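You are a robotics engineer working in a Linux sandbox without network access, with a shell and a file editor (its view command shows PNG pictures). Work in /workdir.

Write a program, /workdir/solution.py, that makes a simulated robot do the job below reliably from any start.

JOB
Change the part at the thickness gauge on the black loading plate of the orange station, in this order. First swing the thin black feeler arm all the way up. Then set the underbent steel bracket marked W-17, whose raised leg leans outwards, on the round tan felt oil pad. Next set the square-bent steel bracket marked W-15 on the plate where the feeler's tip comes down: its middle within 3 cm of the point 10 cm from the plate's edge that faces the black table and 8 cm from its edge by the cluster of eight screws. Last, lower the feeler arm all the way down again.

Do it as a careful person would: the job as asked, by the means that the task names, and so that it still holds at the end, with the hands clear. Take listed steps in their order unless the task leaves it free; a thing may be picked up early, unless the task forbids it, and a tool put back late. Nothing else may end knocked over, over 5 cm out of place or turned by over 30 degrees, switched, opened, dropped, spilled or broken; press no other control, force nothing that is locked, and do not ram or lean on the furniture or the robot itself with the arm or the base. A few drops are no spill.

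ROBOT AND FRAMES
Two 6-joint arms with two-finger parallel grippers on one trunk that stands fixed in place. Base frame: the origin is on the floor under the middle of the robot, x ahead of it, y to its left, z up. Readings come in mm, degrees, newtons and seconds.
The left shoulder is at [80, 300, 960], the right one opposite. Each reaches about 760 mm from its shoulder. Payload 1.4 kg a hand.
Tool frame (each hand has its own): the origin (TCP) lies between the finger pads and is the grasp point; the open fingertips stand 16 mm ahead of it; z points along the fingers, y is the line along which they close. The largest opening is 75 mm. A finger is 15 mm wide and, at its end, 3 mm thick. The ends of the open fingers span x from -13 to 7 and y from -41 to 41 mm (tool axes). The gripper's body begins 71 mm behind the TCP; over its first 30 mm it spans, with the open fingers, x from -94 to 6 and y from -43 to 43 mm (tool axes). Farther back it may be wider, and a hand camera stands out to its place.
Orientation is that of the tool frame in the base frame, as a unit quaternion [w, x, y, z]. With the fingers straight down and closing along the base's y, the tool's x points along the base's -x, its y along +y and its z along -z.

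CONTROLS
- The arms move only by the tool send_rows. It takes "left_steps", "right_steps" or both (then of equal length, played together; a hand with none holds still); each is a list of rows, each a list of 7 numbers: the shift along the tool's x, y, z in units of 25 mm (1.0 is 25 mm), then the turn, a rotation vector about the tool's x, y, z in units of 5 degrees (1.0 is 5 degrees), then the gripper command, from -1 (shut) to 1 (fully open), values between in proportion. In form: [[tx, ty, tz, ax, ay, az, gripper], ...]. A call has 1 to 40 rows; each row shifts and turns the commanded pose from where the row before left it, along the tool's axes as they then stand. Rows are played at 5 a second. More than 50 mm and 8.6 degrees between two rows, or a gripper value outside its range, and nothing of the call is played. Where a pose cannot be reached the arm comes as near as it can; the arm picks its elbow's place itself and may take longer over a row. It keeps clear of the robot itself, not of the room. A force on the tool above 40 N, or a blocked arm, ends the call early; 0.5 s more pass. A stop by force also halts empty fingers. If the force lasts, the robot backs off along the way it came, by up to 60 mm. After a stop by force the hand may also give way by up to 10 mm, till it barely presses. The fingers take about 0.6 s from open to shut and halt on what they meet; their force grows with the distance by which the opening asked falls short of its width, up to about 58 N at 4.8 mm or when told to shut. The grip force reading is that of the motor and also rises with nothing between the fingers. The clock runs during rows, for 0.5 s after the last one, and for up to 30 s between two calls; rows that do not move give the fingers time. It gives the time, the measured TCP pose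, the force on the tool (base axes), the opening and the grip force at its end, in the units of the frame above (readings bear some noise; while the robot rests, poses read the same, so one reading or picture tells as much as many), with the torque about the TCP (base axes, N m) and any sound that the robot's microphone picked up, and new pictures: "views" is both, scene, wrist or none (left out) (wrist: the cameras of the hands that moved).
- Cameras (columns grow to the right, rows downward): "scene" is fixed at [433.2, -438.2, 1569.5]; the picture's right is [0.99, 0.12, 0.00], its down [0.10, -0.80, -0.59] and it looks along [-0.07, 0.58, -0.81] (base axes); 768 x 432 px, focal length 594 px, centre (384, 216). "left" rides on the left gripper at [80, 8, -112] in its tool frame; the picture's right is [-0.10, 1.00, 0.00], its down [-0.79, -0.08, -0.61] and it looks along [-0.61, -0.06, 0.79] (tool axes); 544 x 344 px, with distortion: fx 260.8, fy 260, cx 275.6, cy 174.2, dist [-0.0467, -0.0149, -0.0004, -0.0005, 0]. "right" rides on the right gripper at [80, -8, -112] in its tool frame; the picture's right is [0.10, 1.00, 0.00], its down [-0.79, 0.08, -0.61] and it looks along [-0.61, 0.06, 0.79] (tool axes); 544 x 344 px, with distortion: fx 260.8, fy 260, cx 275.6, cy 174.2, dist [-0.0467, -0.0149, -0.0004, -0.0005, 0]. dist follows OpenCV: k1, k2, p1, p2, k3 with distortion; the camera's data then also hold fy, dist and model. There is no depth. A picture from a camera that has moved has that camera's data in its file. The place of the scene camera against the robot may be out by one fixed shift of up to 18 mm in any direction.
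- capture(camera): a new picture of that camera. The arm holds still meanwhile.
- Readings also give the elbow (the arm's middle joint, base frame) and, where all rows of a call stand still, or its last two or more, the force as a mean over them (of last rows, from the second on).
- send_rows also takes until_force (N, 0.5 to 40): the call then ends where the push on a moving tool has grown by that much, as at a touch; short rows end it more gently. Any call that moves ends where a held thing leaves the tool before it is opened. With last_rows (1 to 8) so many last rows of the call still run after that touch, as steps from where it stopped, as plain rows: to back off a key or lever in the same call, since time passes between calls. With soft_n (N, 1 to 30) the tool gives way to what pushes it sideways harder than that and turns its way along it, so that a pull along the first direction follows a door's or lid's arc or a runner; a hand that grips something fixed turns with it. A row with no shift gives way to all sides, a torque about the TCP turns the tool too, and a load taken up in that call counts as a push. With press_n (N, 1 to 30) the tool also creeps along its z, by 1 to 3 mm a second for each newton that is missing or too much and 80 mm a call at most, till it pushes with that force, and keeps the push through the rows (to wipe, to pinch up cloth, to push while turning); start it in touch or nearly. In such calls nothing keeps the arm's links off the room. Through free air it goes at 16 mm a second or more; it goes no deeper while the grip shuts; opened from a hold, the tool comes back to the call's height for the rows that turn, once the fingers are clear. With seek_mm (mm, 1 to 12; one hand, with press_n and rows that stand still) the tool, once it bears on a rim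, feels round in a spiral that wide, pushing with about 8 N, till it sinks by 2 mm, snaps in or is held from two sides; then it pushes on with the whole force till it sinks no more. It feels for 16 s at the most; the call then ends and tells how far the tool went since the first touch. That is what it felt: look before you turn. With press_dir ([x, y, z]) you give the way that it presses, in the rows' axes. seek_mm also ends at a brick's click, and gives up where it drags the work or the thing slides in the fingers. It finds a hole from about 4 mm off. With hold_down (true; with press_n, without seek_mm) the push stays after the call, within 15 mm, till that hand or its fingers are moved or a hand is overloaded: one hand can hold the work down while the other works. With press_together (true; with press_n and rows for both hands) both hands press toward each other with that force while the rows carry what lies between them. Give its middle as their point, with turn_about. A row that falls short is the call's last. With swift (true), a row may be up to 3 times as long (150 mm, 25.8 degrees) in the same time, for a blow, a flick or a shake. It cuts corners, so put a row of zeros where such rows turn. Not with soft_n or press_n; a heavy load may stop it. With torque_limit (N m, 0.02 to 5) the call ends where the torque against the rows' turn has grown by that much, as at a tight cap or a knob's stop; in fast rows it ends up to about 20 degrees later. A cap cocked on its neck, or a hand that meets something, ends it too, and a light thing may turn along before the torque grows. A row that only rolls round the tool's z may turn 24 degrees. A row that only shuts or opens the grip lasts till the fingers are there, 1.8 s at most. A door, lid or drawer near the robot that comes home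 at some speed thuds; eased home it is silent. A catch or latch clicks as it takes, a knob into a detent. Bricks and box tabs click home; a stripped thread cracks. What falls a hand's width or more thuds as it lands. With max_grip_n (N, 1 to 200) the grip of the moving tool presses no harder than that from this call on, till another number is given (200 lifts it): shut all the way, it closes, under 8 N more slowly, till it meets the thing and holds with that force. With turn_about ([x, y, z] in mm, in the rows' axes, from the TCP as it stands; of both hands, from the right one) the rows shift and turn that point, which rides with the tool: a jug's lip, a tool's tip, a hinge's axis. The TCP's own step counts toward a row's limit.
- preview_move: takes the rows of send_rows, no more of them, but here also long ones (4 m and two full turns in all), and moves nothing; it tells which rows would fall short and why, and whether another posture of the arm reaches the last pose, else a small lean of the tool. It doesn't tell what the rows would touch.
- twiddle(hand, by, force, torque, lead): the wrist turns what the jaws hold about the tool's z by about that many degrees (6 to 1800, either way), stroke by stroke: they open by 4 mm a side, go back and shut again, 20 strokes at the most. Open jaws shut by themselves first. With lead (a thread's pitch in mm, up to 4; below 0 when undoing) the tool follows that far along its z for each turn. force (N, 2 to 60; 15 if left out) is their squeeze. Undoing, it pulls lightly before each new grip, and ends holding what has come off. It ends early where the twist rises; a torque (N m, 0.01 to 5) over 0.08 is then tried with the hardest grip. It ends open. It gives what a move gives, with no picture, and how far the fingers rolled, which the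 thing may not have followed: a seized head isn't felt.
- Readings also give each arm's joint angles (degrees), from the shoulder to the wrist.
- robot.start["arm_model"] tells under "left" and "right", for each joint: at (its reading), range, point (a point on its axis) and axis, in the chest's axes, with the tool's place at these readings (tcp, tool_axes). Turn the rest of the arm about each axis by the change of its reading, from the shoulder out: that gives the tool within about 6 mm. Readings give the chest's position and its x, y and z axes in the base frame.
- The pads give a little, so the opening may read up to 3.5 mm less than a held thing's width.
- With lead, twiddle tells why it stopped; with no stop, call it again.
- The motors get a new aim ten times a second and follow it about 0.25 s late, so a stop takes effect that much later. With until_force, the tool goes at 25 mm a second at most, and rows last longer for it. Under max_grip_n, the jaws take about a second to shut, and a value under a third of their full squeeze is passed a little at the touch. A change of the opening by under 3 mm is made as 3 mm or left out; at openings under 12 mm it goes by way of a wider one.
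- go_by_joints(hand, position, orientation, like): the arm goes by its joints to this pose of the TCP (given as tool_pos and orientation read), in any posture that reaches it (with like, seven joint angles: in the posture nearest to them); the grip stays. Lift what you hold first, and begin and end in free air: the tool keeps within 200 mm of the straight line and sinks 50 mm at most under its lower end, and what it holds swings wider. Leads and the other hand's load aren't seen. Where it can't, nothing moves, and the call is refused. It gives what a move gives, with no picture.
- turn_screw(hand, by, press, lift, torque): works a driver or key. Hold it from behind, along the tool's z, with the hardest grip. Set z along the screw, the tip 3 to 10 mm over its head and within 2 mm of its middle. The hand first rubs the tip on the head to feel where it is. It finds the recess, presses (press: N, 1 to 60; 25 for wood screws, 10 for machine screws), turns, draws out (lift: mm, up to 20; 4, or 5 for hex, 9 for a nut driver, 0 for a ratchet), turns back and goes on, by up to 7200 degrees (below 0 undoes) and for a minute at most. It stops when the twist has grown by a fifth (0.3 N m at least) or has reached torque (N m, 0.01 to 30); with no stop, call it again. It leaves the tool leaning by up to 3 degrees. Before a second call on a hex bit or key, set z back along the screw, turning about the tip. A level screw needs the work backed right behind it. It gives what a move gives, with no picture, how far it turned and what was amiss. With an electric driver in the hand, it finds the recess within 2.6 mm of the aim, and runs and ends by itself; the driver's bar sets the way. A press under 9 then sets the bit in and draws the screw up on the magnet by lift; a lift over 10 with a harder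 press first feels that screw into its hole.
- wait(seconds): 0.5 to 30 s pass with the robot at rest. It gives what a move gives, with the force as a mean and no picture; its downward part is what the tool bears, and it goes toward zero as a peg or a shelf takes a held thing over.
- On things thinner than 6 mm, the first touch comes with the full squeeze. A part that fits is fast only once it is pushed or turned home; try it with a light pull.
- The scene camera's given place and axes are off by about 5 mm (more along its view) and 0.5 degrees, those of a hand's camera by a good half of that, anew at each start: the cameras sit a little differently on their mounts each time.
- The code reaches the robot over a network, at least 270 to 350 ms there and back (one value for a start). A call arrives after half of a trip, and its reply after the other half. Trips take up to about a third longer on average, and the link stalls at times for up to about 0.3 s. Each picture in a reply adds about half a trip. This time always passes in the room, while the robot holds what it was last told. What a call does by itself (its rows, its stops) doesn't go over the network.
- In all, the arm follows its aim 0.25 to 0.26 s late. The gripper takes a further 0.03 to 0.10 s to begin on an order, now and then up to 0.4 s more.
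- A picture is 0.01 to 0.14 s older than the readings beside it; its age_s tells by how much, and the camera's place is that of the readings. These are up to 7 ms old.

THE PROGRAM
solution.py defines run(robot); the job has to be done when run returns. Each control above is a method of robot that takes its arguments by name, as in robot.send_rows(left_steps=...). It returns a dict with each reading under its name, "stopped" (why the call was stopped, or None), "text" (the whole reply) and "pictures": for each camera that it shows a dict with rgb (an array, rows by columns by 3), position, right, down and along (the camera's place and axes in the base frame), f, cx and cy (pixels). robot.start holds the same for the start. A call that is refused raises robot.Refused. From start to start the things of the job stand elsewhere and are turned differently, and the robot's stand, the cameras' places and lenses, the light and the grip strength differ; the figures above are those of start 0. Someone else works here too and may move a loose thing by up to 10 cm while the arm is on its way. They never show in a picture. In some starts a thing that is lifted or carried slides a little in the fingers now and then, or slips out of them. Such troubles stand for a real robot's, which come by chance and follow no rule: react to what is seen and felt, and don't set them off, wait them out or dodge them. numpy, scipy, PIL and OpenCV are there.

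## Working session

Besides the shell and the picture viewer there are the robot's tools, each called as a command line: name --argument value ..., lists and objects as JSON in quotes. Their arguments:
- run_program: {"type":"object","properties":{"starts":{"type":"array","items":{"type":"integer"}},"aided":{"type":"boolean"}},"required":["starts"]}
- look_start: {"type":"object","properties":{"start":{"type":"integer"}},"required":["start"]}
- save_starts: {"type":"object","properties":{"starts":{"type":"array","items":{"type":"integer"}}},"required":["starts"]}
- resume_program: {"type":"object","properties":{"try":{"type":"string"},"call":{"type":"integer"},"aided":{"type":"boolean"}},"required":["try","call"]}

Start 0 reads:
t: 0.0
left_tool_pos: [396.9, 300.5, 885.5]
left_orientation: [0.0, 0.0, 1.0, -0.003]
left_contact_force: [0.1, -0.5, 0.2]
left_ft_torque: [-0.03, -0.01, 0.01]
left_width: 75.0
left_finger_force: 0.1
left_joint angles: [-0.3, 26.7, 0.0, 93.2, 60.1, 89.6, -0.2]
left_elbow: [199.0, 300.9, 1196.0]
right_tool_pos: [397.2, -300.6, 884.4]
right_orientation: [0.0, 0.0, 1.0, 0.004]
right_contact_force: [-0.3, -0.5, 0.5]
right_ft_torque: [0.03, -0.03, 0.0]
right_width: 75.0
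right_finger_force: 0.0
right_joint angles: [-0.3, 26.8, 0.0, 93.4, 59.8, 89.6, -0.3]
right_elbow: [199.1, -301.0, 1195.9]
chest position: [-0.0, 0.1, 960.0]
chest axes: [[1.0, 0.0, 0.0], [0.0, 1.0, 0.0], [0.0, 0.0, 1.0]]
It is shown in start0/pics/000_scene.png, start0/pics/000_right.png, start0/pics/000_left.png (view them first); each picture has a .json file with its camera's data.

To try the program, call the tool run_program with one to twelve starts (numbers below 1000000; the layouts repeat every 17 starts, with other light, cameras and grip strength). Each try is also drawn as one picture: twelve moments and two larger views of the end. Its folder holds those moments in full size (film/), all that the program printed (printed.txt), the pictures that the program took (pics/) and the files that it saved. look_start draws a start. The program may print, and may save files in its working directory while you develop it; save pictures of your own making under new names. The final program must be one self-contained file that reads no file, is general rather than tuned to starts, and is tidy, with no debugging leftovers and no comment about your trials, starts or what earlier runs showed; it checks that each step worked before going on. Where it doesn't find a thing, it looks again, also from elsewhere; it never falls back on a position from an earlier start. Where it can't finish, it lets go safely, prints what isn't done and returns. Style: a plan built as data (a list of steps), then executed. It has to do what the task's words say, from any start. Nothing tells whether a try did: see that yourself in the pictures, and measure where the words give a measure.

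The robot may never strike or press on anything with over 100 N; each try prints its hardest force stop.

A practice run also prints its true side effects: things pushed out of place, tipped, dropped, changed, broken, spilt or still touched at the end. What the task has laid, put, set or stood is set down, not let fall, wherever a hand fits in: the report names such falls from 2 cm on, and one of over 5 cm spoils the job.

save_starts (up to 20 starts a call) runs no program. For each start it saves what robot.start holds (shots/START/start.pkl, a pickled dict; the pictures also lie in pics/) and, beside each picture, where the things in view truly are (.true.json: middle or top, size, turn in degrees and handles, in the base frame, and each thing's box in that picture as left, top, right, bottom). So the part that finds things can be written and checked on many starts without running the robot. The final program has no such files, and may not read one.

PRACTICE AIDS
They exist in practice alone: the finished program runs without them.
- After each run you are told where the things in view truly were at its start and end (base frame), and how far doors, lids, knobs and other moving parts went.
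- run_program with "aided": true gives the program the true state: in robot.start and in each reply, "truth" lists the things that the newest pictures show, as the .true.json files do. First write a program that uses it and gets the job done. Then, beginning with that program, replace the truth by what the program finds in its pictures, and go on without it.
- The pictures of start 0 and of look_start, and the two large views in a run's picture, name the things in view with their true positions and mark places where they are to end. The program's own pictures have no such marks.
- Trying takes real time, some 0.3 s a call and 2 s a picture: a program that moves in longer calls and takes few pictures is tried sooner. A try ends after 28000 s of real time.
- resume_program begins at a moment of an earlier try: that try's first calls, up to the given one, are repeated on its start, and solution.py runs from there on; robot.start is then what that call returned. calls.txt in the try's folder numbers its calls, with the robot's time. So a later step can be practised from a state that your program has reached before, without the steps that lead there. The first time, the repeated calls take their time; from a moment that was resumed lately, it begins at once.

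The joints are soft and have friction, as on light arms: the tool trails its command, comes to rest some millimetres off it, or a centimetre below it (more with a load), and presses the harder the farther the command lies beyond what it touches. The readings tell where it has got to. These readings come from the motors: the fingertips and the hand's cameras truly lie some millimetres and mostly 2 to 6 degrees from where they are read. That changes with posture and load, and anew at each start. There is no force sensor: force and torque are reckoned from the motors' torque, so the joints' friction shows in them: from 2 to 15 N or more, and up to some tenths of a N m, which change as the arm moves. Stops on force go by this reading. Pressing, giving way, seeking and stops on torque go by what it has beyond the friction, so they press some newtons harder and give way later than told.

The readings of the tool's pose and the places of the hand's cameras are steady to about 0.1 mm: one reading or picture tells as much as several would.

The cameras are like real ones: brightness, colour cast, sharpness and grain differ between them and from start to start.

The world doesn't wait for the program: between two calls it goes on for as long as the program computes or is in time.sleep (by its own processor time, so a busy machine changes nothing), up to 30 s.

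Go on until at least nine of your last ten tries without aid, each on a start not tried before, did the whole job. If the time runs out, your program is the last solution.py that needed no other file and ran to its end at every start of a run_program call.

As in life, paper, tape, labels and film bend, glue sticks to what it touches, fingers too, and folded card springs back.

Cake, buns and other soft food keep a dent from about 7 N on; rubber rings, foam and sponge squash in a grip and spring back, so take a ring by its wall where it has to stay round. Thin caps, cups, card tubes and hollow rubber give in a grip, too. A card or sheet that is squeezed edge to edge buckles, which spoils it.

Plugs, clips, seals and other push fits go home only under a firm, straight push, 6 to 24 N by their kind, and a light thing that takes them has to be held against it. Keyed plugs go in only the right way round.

```bash
cd /workdir; ls -laR . | head -50; cat start0/pics/*.json; nproc; python3 -V; free -g
```

```text
.:
total 16
drwxr-xr-x  4 agent agent 4096 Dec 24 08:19 .
drwxr-xr-x 22 root  root  4096 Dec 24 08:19 ..
drwxr-xr-x  2 agent agent 4096 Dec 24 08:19 pics
drwxr-xr-x  3 agent agent 4096 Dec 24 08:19 start0

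./pics:
total 8
drwxr-xr-x 2 agent agent 4096 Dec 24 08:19 .
drwxr-xr-x 4 agent agent 4096 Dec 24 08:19 ..

./start0:
total 12
drwxr-xr-x 3 agent agent 4096 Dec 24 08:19 .
drwxr-xr-x 4 agent agent 4096 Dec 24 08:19 ..
drwxr-xr-x 2 agent agent 4096 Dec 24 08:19 pics

./start0/pics:
total 1032
drwxr-xr-x 2 agent agent   4096 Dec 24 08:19 .
drwxr-xr-x 3 agent agent   4096 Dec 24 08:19 ..
-rw-r--r-- 1 agent agent    275 Jan  1  1970 000_left.json
-rw-r--r-- 1 agent agent 235079 Jan  1  1970 000_left.png
-rw-r--r-- 1 agent agent    277 Jan  1  1970 000_right.json
-rw-r--r-- 1 agent agent 285175 Jan  1  1970 000_right.png
-rw-r--r-- 1 agent agent    195 Jan  1  1970 000_scene.json
-rw-r--r-- 1 agent agent 510170 Jan  1  1970 000_scene.png
{"position": [317.8, 308.1, 996.5], "right": [0.0955, 0.9955, -0.0058], "down": [0.7874, -0.072, 0.6122], "along": [0.609, -0.063, -0.7907], "f": 260.8, "cx": 275.6, "cy": 174.2, "fy": 260.0, "dist": [-0.0467, -0.0149, -0.0004, -0.0005, 0], "model": "radial", "age_s": 0.048}{"position": [317.1, -309.3, 995.4], "right": [-0.0988, 0.9951, 0.0081], "down": [0.7868, 0.0732, 0.6128], "along": [0.6092, 0.0668, -0.7902], "f": 260.8, "cx": 275.6, "cy": 174.2, "fy": 260.0, "dist": [-0.0467, -0.0149, -0.0004, -0.0005, 0], "model": "radial", "age_s": 0.033}{"position": [433.2, -438.2, 1569.5], "right": [0.9929, 0.1188, 0.0], "down": [0.0961, -0.8032, -0.5878], "along": [-0.0699, 0.5837, -0.809], "f": 593.5, "cx": 384.0, "cy": 216.0, "age_s": 0.046}2
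Python 3.13.15
               total        used        free      shared  buff/cache   available
Mem:               3           0           3           0           0           3
Swap:              0           0           0
```

View /workdir/start0/pics/000_scene.png

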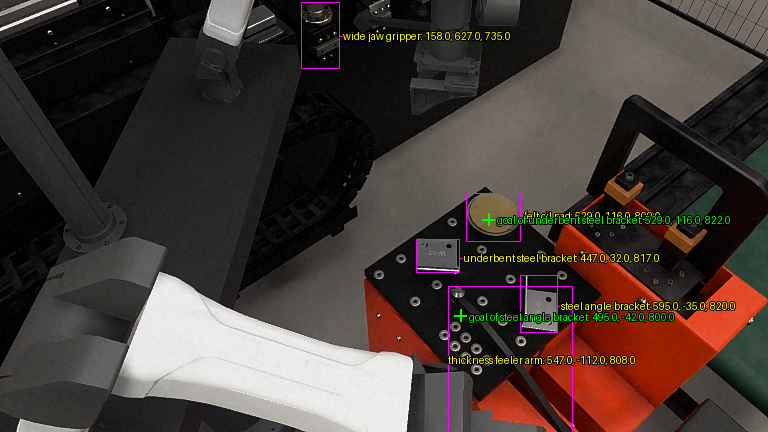

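View /workdir/start0/pics/000_right.png

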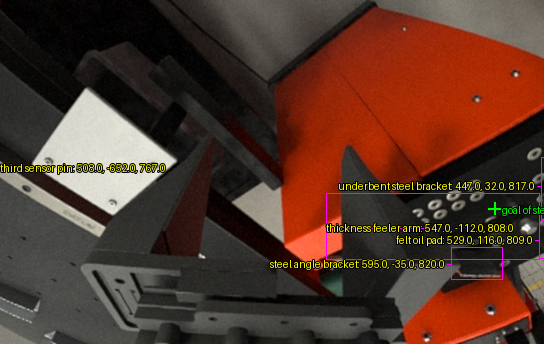

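View /workdir/start0/pics/000_left.png

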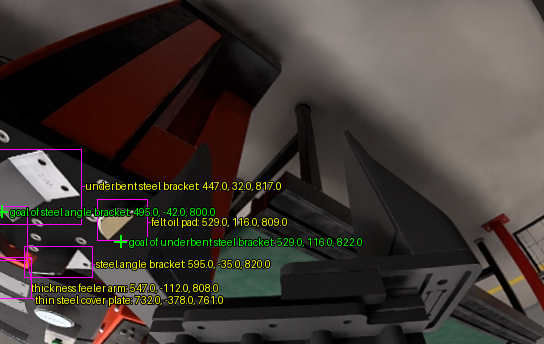

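save_starts --starts '[0,1,2,3,4,5,6,7,8,9,10,11,12,13,14,15,16]'

```text
shots/0: start.pkl, pics/000_scene.true.json, pics/000_right.true.json, pics/000_left.true.json
shots/1: start.pkl, pics/000_scene.true.json, pics/000_right.true.json, pics/000_left.true.json
shots/2: start.pkl, pics/000_scene.true.json, pics/000_right.true.json, pics/000_left.true.json
shots/3: start.pkl, pics/000_scene.true.json, pics/000_right.true.json, pics/000_left.true.json
shots/4: start.pkl, pics/000_scene.true.json, pics/000_right.true.json, pics/000_left.true.json
shots/5: start.pkl, pics/000_scene.true.json, pics/000_right.true.json, pics/000_left.true.json
shots/6: start.pkl, pics/000_scene.true.json, pics/000_right.true.json, pics/000_left.true.json
shots/7: start.pkl, pics/000_scene.true.json, pics/000_right.true.json, pics/000_left.true.json
shots/8: start.pkl, pics/000_scene.true.json, pics/000_right.true.json, pics/000_left.true.json
shots/9: start.pkl, pics/000_scene.true.json, pics/000_right.true.json, pics/000_left.true.json
shots/10: start.pkl, pics/000_scene.true.json, pics/000_right.true.json, pics/000_left.true.json
shots/11: start.pkl, pics/000_scene.true.json, pics/000_right.true.json, pics/000_left.true.json
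shots/12: start.pkl, pics/000_scene.true.json, pics/000_right.true.json, pics/000_left.true.json
shots/13: start.pkl, pics/000_scene.true.json, pics/000_right.true.json, pics/000_left.true.json
shots/14: start.pkl, pics/000_scene.true.json, pics/000_right.true.json, pics/000_left.true.json
shots/15: start.pkl, pics/000_scene.true.json, pics/000_right.true.json, pics/000_left.true.json
shots/16: start.pkl, pics/000_scene.true.json, pics/000_right.true.json, pics/000_left.true.json
```

```bash
cd /workdir; ls shots/0 shots/0/pics; cat shots/0/pics/000_scene.true.json; echo; cat shots/0/pics/000_right.true.json; echo; python3 -c "
import pickle
d=pickle.load(open('shots/0/start.pkl','rb'))
for k,v in d.items():
    if k=='pictures':
        for c,p in v.items(): print(c,{a:(b if a!='rgb' else b.shape) for a,b in p.items()})
    else: print(k,v)
"; pip list 2>/dev/null
```

```text
shots/0:
pics
start.pkl

shots/0/pics:
000_left.json
000_left.png
000_left.true.json
000_right.json
000_right.png
000_right.true.json
000_scene.json
000_scene.png
000_scene.true.json
{"time_s": 0.0, "things": [{"name": "thickness feeler arm", "centre": [547.0, -112.0, 808.0], "handles": [[486.0, -51.0, 832.0]], "moves": "turns", "axis": [0.71, 0.71, 0.0], "pivot": [628.0, -192.0, 765.0], "now": -0.0, "shut_open": [0.0, 40.0], "box": [448, 286, 572, 432]}, {"name": "underbent steel bracket", "centre": [447.0, 32.0, 817.0], "size": [60.0, 73.0, 34.0], "yaw": -178.0, "tilt": 0, "foot_top_z": [800.0, 834.0], "box": [416, 239, 459, 272]}, {"name": "felt oil pad", "centre": [529.0, 116.0, 809.0], "size": [82.0, 82.0, 19.0], "yaw": 123.0, "tilt": 0, "foot_top_z": [800.0, 819.0], "box": [466, 193, 520, 241]}, {"name": "steel angle bracket", "centre": [595.0, -35.0, 820.0], "size": [60.0, 50.0, 40.0], "yaw":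 87.0, "tilt": 0, "foot_top_z": [800.0, 840.0], "box": [520, 275, 557, 332]}, {"name": "thickness feeler spot", "top": [470.0, -11.0, 800.0], "size": [120.0, 120.0], "yaw": 45.0}, {"name": "thin steel cover plate", "centre": [732.0, -378.0, 761.0], "size": [130.0, 90.0, 2.0], "yaw": 41.0, "tilt": 0, "foot_top_z": [760.0, 762.0]}, {"name": "third sensor pin", "centre": [508.0, -652.0, 767.0], "moves": "slides", "axis": [-0.71, -0.71, 0.0], "now": -0.0, "shut_open": [0.0, 0.0]}, {"name": "wide jaw gripper", "centre": [158.0, 627.0, 735.0], "size": [68.0, 68.0, 134.0], "yaw": 45.0, "tilt": 0, "foot_top_z": [668.0, 802.0], "box": [301, 2, 339, 68]}]}
{"time_s": 0.0, "things": [{"name": "thickness feeler arm", "centre": [547.0, -112.0, 808.0], "handles": [[486.0, -51.0, 832.0]], "moves": "turns", "axis": [0.71, 0.71, 0.0], "pivot": [628.0, -192.0, 765.0], "now": -0.0, "shut_open": [0.0, 40.0], "box": [326, 193, 539, 259]}, {"name": "underbent steel bracket", "centre": [447.0, 32.0, 817.0], "size": [60.0, 73.0, 34.0], "yaw": -178.0, "tilt": 0, "foot_top_z": [800.0, 834.0], "box": [541, 157, 594, 220]}, {"name": "felt oil pad", "centre": [529.0, 116.0, 809.0], "size": [82.0, 82.0, 19.0], "yaw": 123.0, "tilt": 0, "foot_top_z": [800.0, 819.0], "box": [539, 207, 593, 258]}, {"name": "steel angle bracket", "centre": [595.0, -35.0, 820.0], "size": [60.0, 50.0, 40.0], "yaw": 87.0, "tilt": 0, "foot_top_z": [800.0, 840.0], "box": [451, 247, 502, 279]}, {"name": "thickness feeler spot", "top": [470.0, -11.0, 800.0], "size": [120.0, 120.0], "yaw": 45.0}, {"name": "thin steel cover plate", "centre": [732.0, -378.0, 761.0], "size": [130.0, 90.0, 2.0], "yaw": 41.0, "tilt": 0, "foot_top_z": [760.0, 762.0]}, {"name": "third sensor pin", "centre": [508.0, -652.0, 767.0], "moves": "slides", "axis":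 [-0.71, -0.71, 0.0], "now": -0.0, "shut_open": [0.0, 0.0], "box": [-33, 160, -24, 171]}, {"name": "wide jaw gripper", "centre": [158.0, 627.0, 735.0], "size": [68.0, 68.0, 134.0], "yaw": 45.0, "tilt": 0, "foot_top_z": [668.0, 802.0]}]}
stopped None
text t: 0.0
left_tool_pos: [396.9, 300.5, 885.5]
left_orientation: [0.0, 0.0, 1.0, -0.003]
left_contact_force: [0.1, -0.5, 0.2]
left_ft_torque: [-0.03, -0.01, 0.01]
left_width: 75.0
left_finger_force: 0.1
left_joint angles: [-0.3, 26.7, 0.0, 93.2, 60.1, 89.6, -0.2]
left_elbow: [199.0, 300.9, 1196.0]
right_tool_pos: [397.2, -300.6, 884.4]
right_orientation: [0.0, 0.0, 1.0, 0.004]
right_contact_force: [-0.3, -0.5, 0.5]
right_ft_torque: [0.03, -0.03, 0.0]
right_width: 75.0
right_finger_force: 0.0
right_joint angles: [-0.3, 26.8, 0.0, 93.4, 59.8, 89.6, -0.3]
right_elbow: [199.1, -301.0, 1195.9]
chest position: [-0.0, 0.1, 960.0]
chest axes: [[1.0, 0.0, 0.0], [0.0, 1.0, 0.0], [0.0, 0.0, 1.0]]
t 0.0
left_tool_pos [396.9, 300.5, 885.5]
left_orientation [0.0, 0.0, 1.0, -0.003]
left_contact_force [0.1, -0.5, 0.2]
left_ft_torque [-0.03, -0.01, 0.01]
left_width 75.0
left_finger_force 0.1
left_joint angles [-0.3, 26.7, 0.0, 93.2, 60.1, 89.6, -0.2]
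left_elbow [199.0, 300.9, 1196.0]
right_tool_pos [397.2, -300.6, 884.4]
right_orientation [0.0, 0.0, 1.0, 0.004]
right_contact_force [-0.3, -0.5, 0.5]
right_ft_torque [0.03, -0.03, 0.0]
right_width 75.0
right_finger_force 0.0
right_joint angles [-0.3, 26.8, 0.0, 93.4, 59.8, 89.6, -0.3]
right_elbow [199.1, -301.0, 1195.9]
chest position [-0.0, 0.1, 960.0]
chest axes [[1.0, 0.0, 0.0], [0.0, 1.0, 0.0], [0.0, 0.0, 1.0]]
scene {'position': array([ 433.2, -438.2, 1569.5]), 'right': array([0.9929, 0.1188, 0.    ]), 'down': array([ 0.0961, -0.8032, -0.5878]), 'along': array([-0.0699,  0.5837, -0.809 ]), 'f': 593.5, 'cx': 384.0, 'cy': 216.0, 'age_s': 0.046, 'rgb': (432, 768, 3)}
right {'position': array([ 317.1, -309.3,  995.4]), 'right': array([-0.0988,  0.9951,  0.0081]), 'down': array([0.7868, 0.0732, 0.6128]), 'along': array([ 0.6092,  0.0668, -0.7902]), 'f': 260.8, 'cx': 275.6, 'cy': 174.2, 'fy': 260.0, 'dist': array([-0.0467, -0.0149, -0.0004, -0.0005,  0.    ]), 'model': 'radial', 'age_s': 0.033, 'rgb': (344, 544, 3)}
left {'position': array([317.8, 308.1, 996.5]), 'right': array([ 0.0955,  0.9955, -0.0058]), 'down': array([ 0.7874, -0.072 ,  0.6122]), 'along': array([ 0.609 , -0.063 , -0.7907]), 'f': 260.8, 'cx': 275.6, 'cy': 174.2, 'fy': 260.0, 'dist': array([-0.0467, -0.0149, -0.0004, -0.0005,  0.    ]), 'model': 'radial', 'age_s': 0.048, 'rgb': (344, 544, 3)}
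arm_model {'left': {'at': [-0.25, 26.68, 0.0, 93.23, 60.08, 89.6, -0.23], 'range': [[-148.0, 173.0], [-88.0, 118.0], [0.0, 0.0], [2.0, 175.0], [-88.0, 88.0], [2.0, 178.0], [-118.0, 118.0]], 'point': [[60.0, 300.0, -40.9], [80.0, 300.1, 0.0], [80.0, 300.1, 0.0], [198.5, 300.6, 235.9], [440.8, 301.6, 165.7], [480.3, 301.8, 91.7], [440.8, 301.4, 56.4]], 'axis': [[0.0, 0.0, -1.0], [-0.0044, 1.0, 0.0], [0.0, 0.0, 0.0], [-0.0044, 1.0, 0.0], [-0.0044, 1.0, 0.0], [1.0, 0.0044, 0.0002], [-0.0002, 0.007, 1.0]], 'slides': [False, False, False, False, False, False, False], 'tcp': [396.9, 300.5, -74.6], 'tool_axes': [[-1.0, -0.0004, -0.0002], [-0.0004, 1.0, -0.007], [0.0002, -0.007, -1.0]]}, 'right': {'at': [-0.28, 26.77, 0.0, 93.36, 59.84, 89.6, -0.28], 'range': [[-148.0, 173.0], [-88.0, 118.0], [0.0, 0.0], [2.0, 175.0], [-88.0, 88.0], [2.0, 178.0], [-118.0, 118.0]], 'point': [[60.0, -300.0, -40.9], [80.0, -300.1, 0.0], [80.0, -300.1, 0.0], [198.9, -300.7, 235.7], [440.9, -301.9, 164.6], [480.4, -302.1, 90.7], [441.0, -301.6, 55.3]], 'axis': [[0.0, 0.0, 1.0], [0.005, 1.0, 0.0], [0.0, 0.0, 0.0], [0.005, 1.0, 0.0], [0.005, 1.0, 0.0], [-1.0, 0.005, -0.0006], [0.0006, 0.007, -1.0]], 'slides': [False, False, False, False, False, False, False], 'tcp': [397.1, -300.7, -75.7], 'tool_axes': [[-1.0, 0.0001, -0.0006], [0.0001, 1.0, 0.007], [0.0006, 0.007, -1.0]]}}
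```

```bash
cd /workdir; python3 -c "
import pickle,json,numpy as np
from PIL import Image
for s in range(17):
    d=pickle.load(open(f'shots/{s}/start.pkl','rb'))
    t=json.load(open(f'shots/{s}/pics/000_scene.true.json'))
    print(s,d['pictures']['scene']['position'],d['pictures']['scene']['along'],d['pictures']['scene']['f'],d['left_tool_pos'],d['right_tool_pos'])
    for th in t['things']:
        if th['name'] in ('thickness feeler arm',): print('    arm',th['handles'],th['pivot'],th['axis'],th['now'],th['shut_open'])
        elif 'bracket' in th['name'] or 'pad' in th['name'] or 'spot' in th['name']: print('    ',th['name'],th.get('centre',th.get('top')),th['size'],th['yaw'])
for k in range(3):
    ims=[Image.open(f'shots/{s}/pics/000_scene.png') for s in range(k*6,min(17,k*6+6))]
    W=Image.new('RGB',(768*2,432*3))
    for i,im in enumerate(ims): W.paste(im,((i%2)*768,(i//2)*432))
    W.save(f'/tmp/m{k}.png')
"
```

```text
0 [ 433.2 -438.2 1569.5] [-0.0699  0.5837 -0.809 ] 593.5 [396.9, 300.5, 885.5] [397.2, -300.6, 884.4]
    arm [[486.0, -51.0, 832.0]] [628.0, -192.0, 765.0] [0.71, 0.71, 0.0] -0.0 [0.0, 40.0]
     underbent steel bracket [447.0, 32.0, 817.0] [60.0, 73.0, 34.0] -178.0
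     felt oil pad [529.0, 116.0, 809.0] [82.0, 82.0, 19.0] 123.0
     steel angle bracket [595.0, -35.0, 820.0] [60.0, 50.0, 40.0] 87.0
     thickness feeler spot [470.0, -11.0, 800.0] [120.0, 120.0] 45.0
1 [ 759.3  522.6 1439.3] [-0.4097 -0.6084 -0.6797] 564.9 [397.9, 299.5, 885.1] [397.9, -299.6, 884.4]
    arm [[522.0, -16.0, 832.0]] [663.0, -157.0, 765.0] [0.71, 0.71, 0.0] -0.0 [0.0, 40.0]
     underbent steel bracket [493.0, 59.0, 817.0] [60.0, 73.0, 34.0] -164.0
     felt oil pad [565.0, 158.0, 809.0] [82.0, 82.0, 19.0] 148.0
     steel angle bracket [631.0, 55.0, 820.0] [60.0, 50.0, 40.0] -47.0
     thickness feeler spot [506.0, 25.0, 800.0] [120.0, 120.0] 45.0
2 [ 833.8  128.1 1554.7] [-0.5888 -0.1239 -0.7987] 589.5 [393.1, 301.3, 890.1] [397.8, -300.7, 884.5]
    arm [[451.0, -16.0, 832.0]] [593.0, -157.0, 765.0] [0.71, 0.71, 0.0] -0.0 [0.0, 40.0]
     underbent steel bracket [501.0, 7.0, 817.0] [60.0, 73.0, 34.0] -42.0
     felt oil pad [463.0, 132.0, 809.0] [82.0, 82.0, 19.0] 128.0
     steel angle bracket [576.0, 45.0, 820.0] [60.0, 50.0, 40.0] 144.0
     thickness feeler spot [435.0, 25.0, 800.0] [120.0, 120.0] 45.0
     degreaser pad [815.0, -260.0, 776.0] [94.0, 94.0, 33.0] 45.0
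3 [ 773.5 -370.2 1496.2] [-0.4609  0.5028 -0.7313] 593.5 [396.9, 299.3, 885.2] [398.4, -300.2, 884.4]
    arm [[486.0, -51.0, 832.0]] [628.0, -192.0, 765.0] [0.71, 0.71, 0.0] -0.0 [0.0, 40.0]
     underbent steel bracket [430.0, 31.0, 817.0] [60.0, 73.0, 34.0] 88.0
     felt oil pad [564.0, 87.0, 809.0] [82.0, 82.0, 19.0] -144.0
     steel angle bracket [609.0, 2.0, 820.0] [60.0, 50.0, 40.0] -47.0
     thickness feeler spot [470.0, -11.0, 800.0] [120.0, 120.0] 45.0
4 [ 344.7 -438.5 1571.4] [ 0.0551  0.653  -0.7554] 593.5 [396.6, 299.6, 884.7] [397.8, -300.1, 884.3]
    arm [[486.0, 20.0, 832.0]] [628.0, -122.0, 765.0] [0.71, 0.71, 0.0] -0.0 [0.0, 40.0]
     underbent steel bracket [463.0, 97.0, 817.0] [60.0, 73.0, 34.0] 38.0
     felt oil pad [541.0, 165.0, 809.0] [82.0, 82.0, 19.0] -52.0
     steel angle bracket [596.0, 59.0, 820.0] [60.0, 50.0, 40.0] 157.0
     thickness feeler spot [470.0, 60.0, 800.0] [120.0, 120.0] 45.0
5 [1019.8   44.2 1464.7] [-0.755  -0.0065 -0.6557] 593.5 [397.6, 300.3, 886.1] [398.9, -301.0, 884.6]
    arm [[522.0, -16.0, 832.0]] [663.0, -157.0, 765.0] [0.71, 0.71, 0.0] -0.0 [0.0, 40.0]
     underbent steel bracket [475.0, 53.0, 817.0] [60.0, 73.0, 34.0] 146.0
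     felt oil pad [571.0, 120.0, 809.0] [82.0, 82.0, 19.0] 2.0
     steel angle bracket [607.0, 2.0, 820.0] [60.0, 50.0, 40.0] 116.0
     thickness feeler spot [506.0, 25.0, 800.0] [120.0, 120.0] 45.0
6 [ 874.5  190.3 1519.8] [-0.6008 -0.2482 -0.7599] 593.2 [397.4, 300.9, 885.8] [397.9, -302.7, 884.6]
    arm [[486.0, -51.0, 832.0]] [628.0, -192.0, 765.0] [0.71, 0.71, 0.0] -0.0 [0.0, 40.0]
     underbent steel bracket [489.0, 6.0, 817.0] [60.0, 73.0, 34.0] -141.0
     felt oil pad [546.0, 102.0, 809.0] [82.0, 82.0, 19.0] 152.0
     steel angle bracket [607.0, -27.0, 820.0] [60.0, 50.0, 40.0] -19.0
     thickness feeler spot [470.0, -11.0, 800.0] [120.0, 120.0] 45.0
7 [ 732.  -415.8 1489.3] [-0.4054  0.5448 -0.7341] 593.5 [397.3, 302.0, 884.7] [396.7, -301.2, 884.5]
    arm [[486.0, -51.0, 832.0]] [628.0, -192.0, 765.0] [0.71, 0.71, 0.0] -0.0 [0.0, 40.0]
     underbent steel bracket [470.0, 4.0, 817.0] [60.0, 73.0, 34.0] -88.0
     felt oil pad [546.0, 99.0, 809.0] [82.0, 82.0, 19.0] -60.0
     steel angle bracket [588.0, -19.0, 820.0] [60.0, 50.0, 40.0] 29.0
     thickness feeler spot [470.0, -11.0, 800.0] [120.0, 120.0] 45.0
8 [ 333.2 -461.5 1545.5] [-0.0012  0.5542 -0.8324] 493.7 [399.3, 300.7, 885.7] [398.5, -299.6, 884.6]
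    arm [[451.0, -16.0, 832.0]] [593.0, -157.0, 765.0] [0.71, 0.71, 0.0] -0.0 [0.0, 40.0]
     underbent steel bracket [407.0, 50.0, 817.0] [60.0, 73.0, 34.0] 55.0
     felt oil pad [490.0, 115.0, 809.0] [82.0, 82.0, 19.0] -106.0
     steel angle bracket [546.0, 25.0, 820.0] [60.0, 50.0, 40.0] -44.0
     thickness feeler spot [435.0, 25.0, 800.0] [120.0, 120.0] 45.0
     degreaser pad [815.0, -260.0, 776.0] [94.0, 94.0, 33.0] 45.0
9 [ 238.9 -454.5 1569.6] [ 0.1837  0.5054 -0.8431] 593.5 [397.2, 299.9, 884.8] [393.6, -302.5, 884.4]
    arm [[486.0, -51.0, 832.0]] [628.0, -192.0, 765.0] [0.71, 0.71, 0.0] -0.0 [0.0, 40.0]
     underbent steel bracket [461.0, 4.0, 817.0] [60.0, 73.0, 34.0] 45.0
     felt oil pad [544.0, 92.0, 809.0] [82.0, 82.0, 19.0] -90.0
     steel angle bracket [571.0, -65.0, 820.0] [60.0, 50.0, 40.0] 9.0
     thickness feeler spot [470.0, -11.0, 800.0] [120.0, 120.0] 45.0
10 [ 958.2 -692.  1662.7] [-0.4878  0.639  -0.5948] 593.5 [190.1, 626.5, 890.0] [397.3, -302.6, 884.1]
    arm [[430.0, 308.0, 832.0]] [630.0, 308.0, 765.0] [0.0, 1.0, 0.0] -0.0 [0.0, 40.0]
     underbent steel bracket [430.0, 346.0, 817.0] [60.0, 73.0, 34.0] 91.0
     felt oil pad [322.0, 453.0, 809.0] [82.0, 82.0, 19.0] -13.0
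     steel angle bracket [462.0, 453.0, 820.0] [60.0, 50.0, 40.0] 85.0
     thickness feeler spot [390.0, 325.0, 800.0] [120.0, 120.0] 90.0
11 [ 968.4  117.6 1425.6] [-0.7567 -0.1466 -0.6371] 593.5 [393.5, 299.8, 889.1] [399.2, -302.0, 884.8]
    arm [[486.0, -51.0, 832.0]] [628.0, -192.0, 765.0] [0.71, 0.71, 0.0] -0.0 [0.0, 40.0]
     underbent steel bracket [433.0, 22.0, 817.0] [60.0, 73.0, 34.0] 31.0
     felt oil pad [499.0, 115.0, 809.0] [82.0, 82.0, 19.0] -54.0
     steel angle bracket [578.0, -24.0, 820.0] [60.0, 50.0, 40.0] 163.0
     thickness feeler spot [470.0, -11.0, 800.0] [120.0, 120.0] 45.0
12 [ 749.6 -487.4 1442.8] [-0.4357  0.6125 -0.6596] 593.5 [397.3, 303.2, 885.5] [397.3, -303.1, 884.4]
    arm [[486.0, -51.0, 832.0]] [628.0, -192.0, 765.0] [0.71, 0.71, 0.0] -0.0 [0.0, 40.0]
     underbent steel bracket [448.0, 8.0, 817.0] [60.0, 73.0, 34.0] -32.0
     felt oil pad [545.0, 76.0, 809.0] [82.0, 82.0, 19.0] -38.0
     steel angle bracket [581.0, -55.0, 820.0] [60.0, 50.0, 40.0] 39.0
     thickness feeler spot [470.0, -11.0, 800.0] [120.0, 120.0] 45.0
13 [1013.7  374.7 1801.9] [-0.566  -0.3096 -0.7641] 593.5 [398.2, 302.1, 885.2] [396.5, -300.7, 884.3]
    arm [[451.0, -16.0, 832.0]] [593.0, -157.0, 765.0] [0.71, 0.71, 0.0] -0.0 [0.0, 40.0]
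     underbent steel bracket [395.0, 70.0, 817.0] [60.0, 73.0, 34.0] 117.0
     felt oil pad [483.0, 148.0, 809.0] [82.0, 82.0, 19.0] -90.0
     steel angle bracket [528.0, -43.0, 820.0] [60.0, 50.0, 40.0] -76.0
     thickness feeler spot [435.0, 25.0, 800.0] [120.0, 120.0] 45.0
     degreaser pad [815.0, -260.0, 776.0] [94.0, 94.0, 33.0] 45.0
14 [1066.8 -669.7 1524.7] [-0.6087  0.5851 -0.5358] 593.5 [394.1, 300.2, 890.5] [397.9, -302.8, 884.4]
    arm [[486.0, -51.0, 832.0]] [628.0, -192.0, 765.0] [0.71, 0.71, 0.0] -0.0 [0.0, 40.0]
     underbent steel bracket [429.0, 33.0, 817.0] [60.0, 73.0, 34.0] -98.0
     felt oil pad [549.0, 105.0, 809.0] [82.0, 82.0, 19.0] 45.0
     steel angle bracket [632.0, 6.0, 820.0] [60.0, 50.0, 40.0] -30.0
     thickness feeler spot [470.0, -11.0, 800.0] [120.0, 120.0] 45.0
15 [ 717.7 -306.9 1562.6] [-0.3998  0.4127 -0.8184] 593.5 [394.2, 301.5, 891.9] [394.0, -299.6, 884.2]
    arm [[486.0, -51.0, 832.0]] [628.0, -192.0, 765.0] [0.71, 0.71, 0.0] -0.0 [0.0, 40.0]
     underbent steel bracket [434.0, 8.0, 817.0] [60.0, 73.0, 34.0] -109.0
     felt oil pad [538.0, 83.0, 809.0] [82.0, 82.0, 19.0] -81.0
     steel angle bracket [607.0, -21.0, 820.0] [60.0, 50.0, 40.0] 139.0
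     thickness feeler spot [470.0, -11.0, 800.0] [120.0, 120.0] 45.0
16 [ 652.7 -350.5 1618.6] [-0.3274  0.6314 -0.703 ] 593.5 [394.1, 299.6, 887.8] [397.3, -302.6, 883.9]
    arm [[430.0, 258.0, 832.0]] [630.0, 258.0, 765.0] [0.0, 1.0, 0.0] -0.0 [0.0, 40.0]
     underbent steel bracket [391.0, 300.0, 817.0] [60.0, 73.0, 34.0] -99.0
     felt oil pad [334.0, 403.0, 809.0] [82.0, 82.0, 19.0] -81.0
     steel angle bracket [504.0, 362.0, 820.0] [60.0, 50.0, 40.0] 118.0
     thickness feeler spot [390.0, 275.0, 800.0] [120.0, 120.0] 90.0
```

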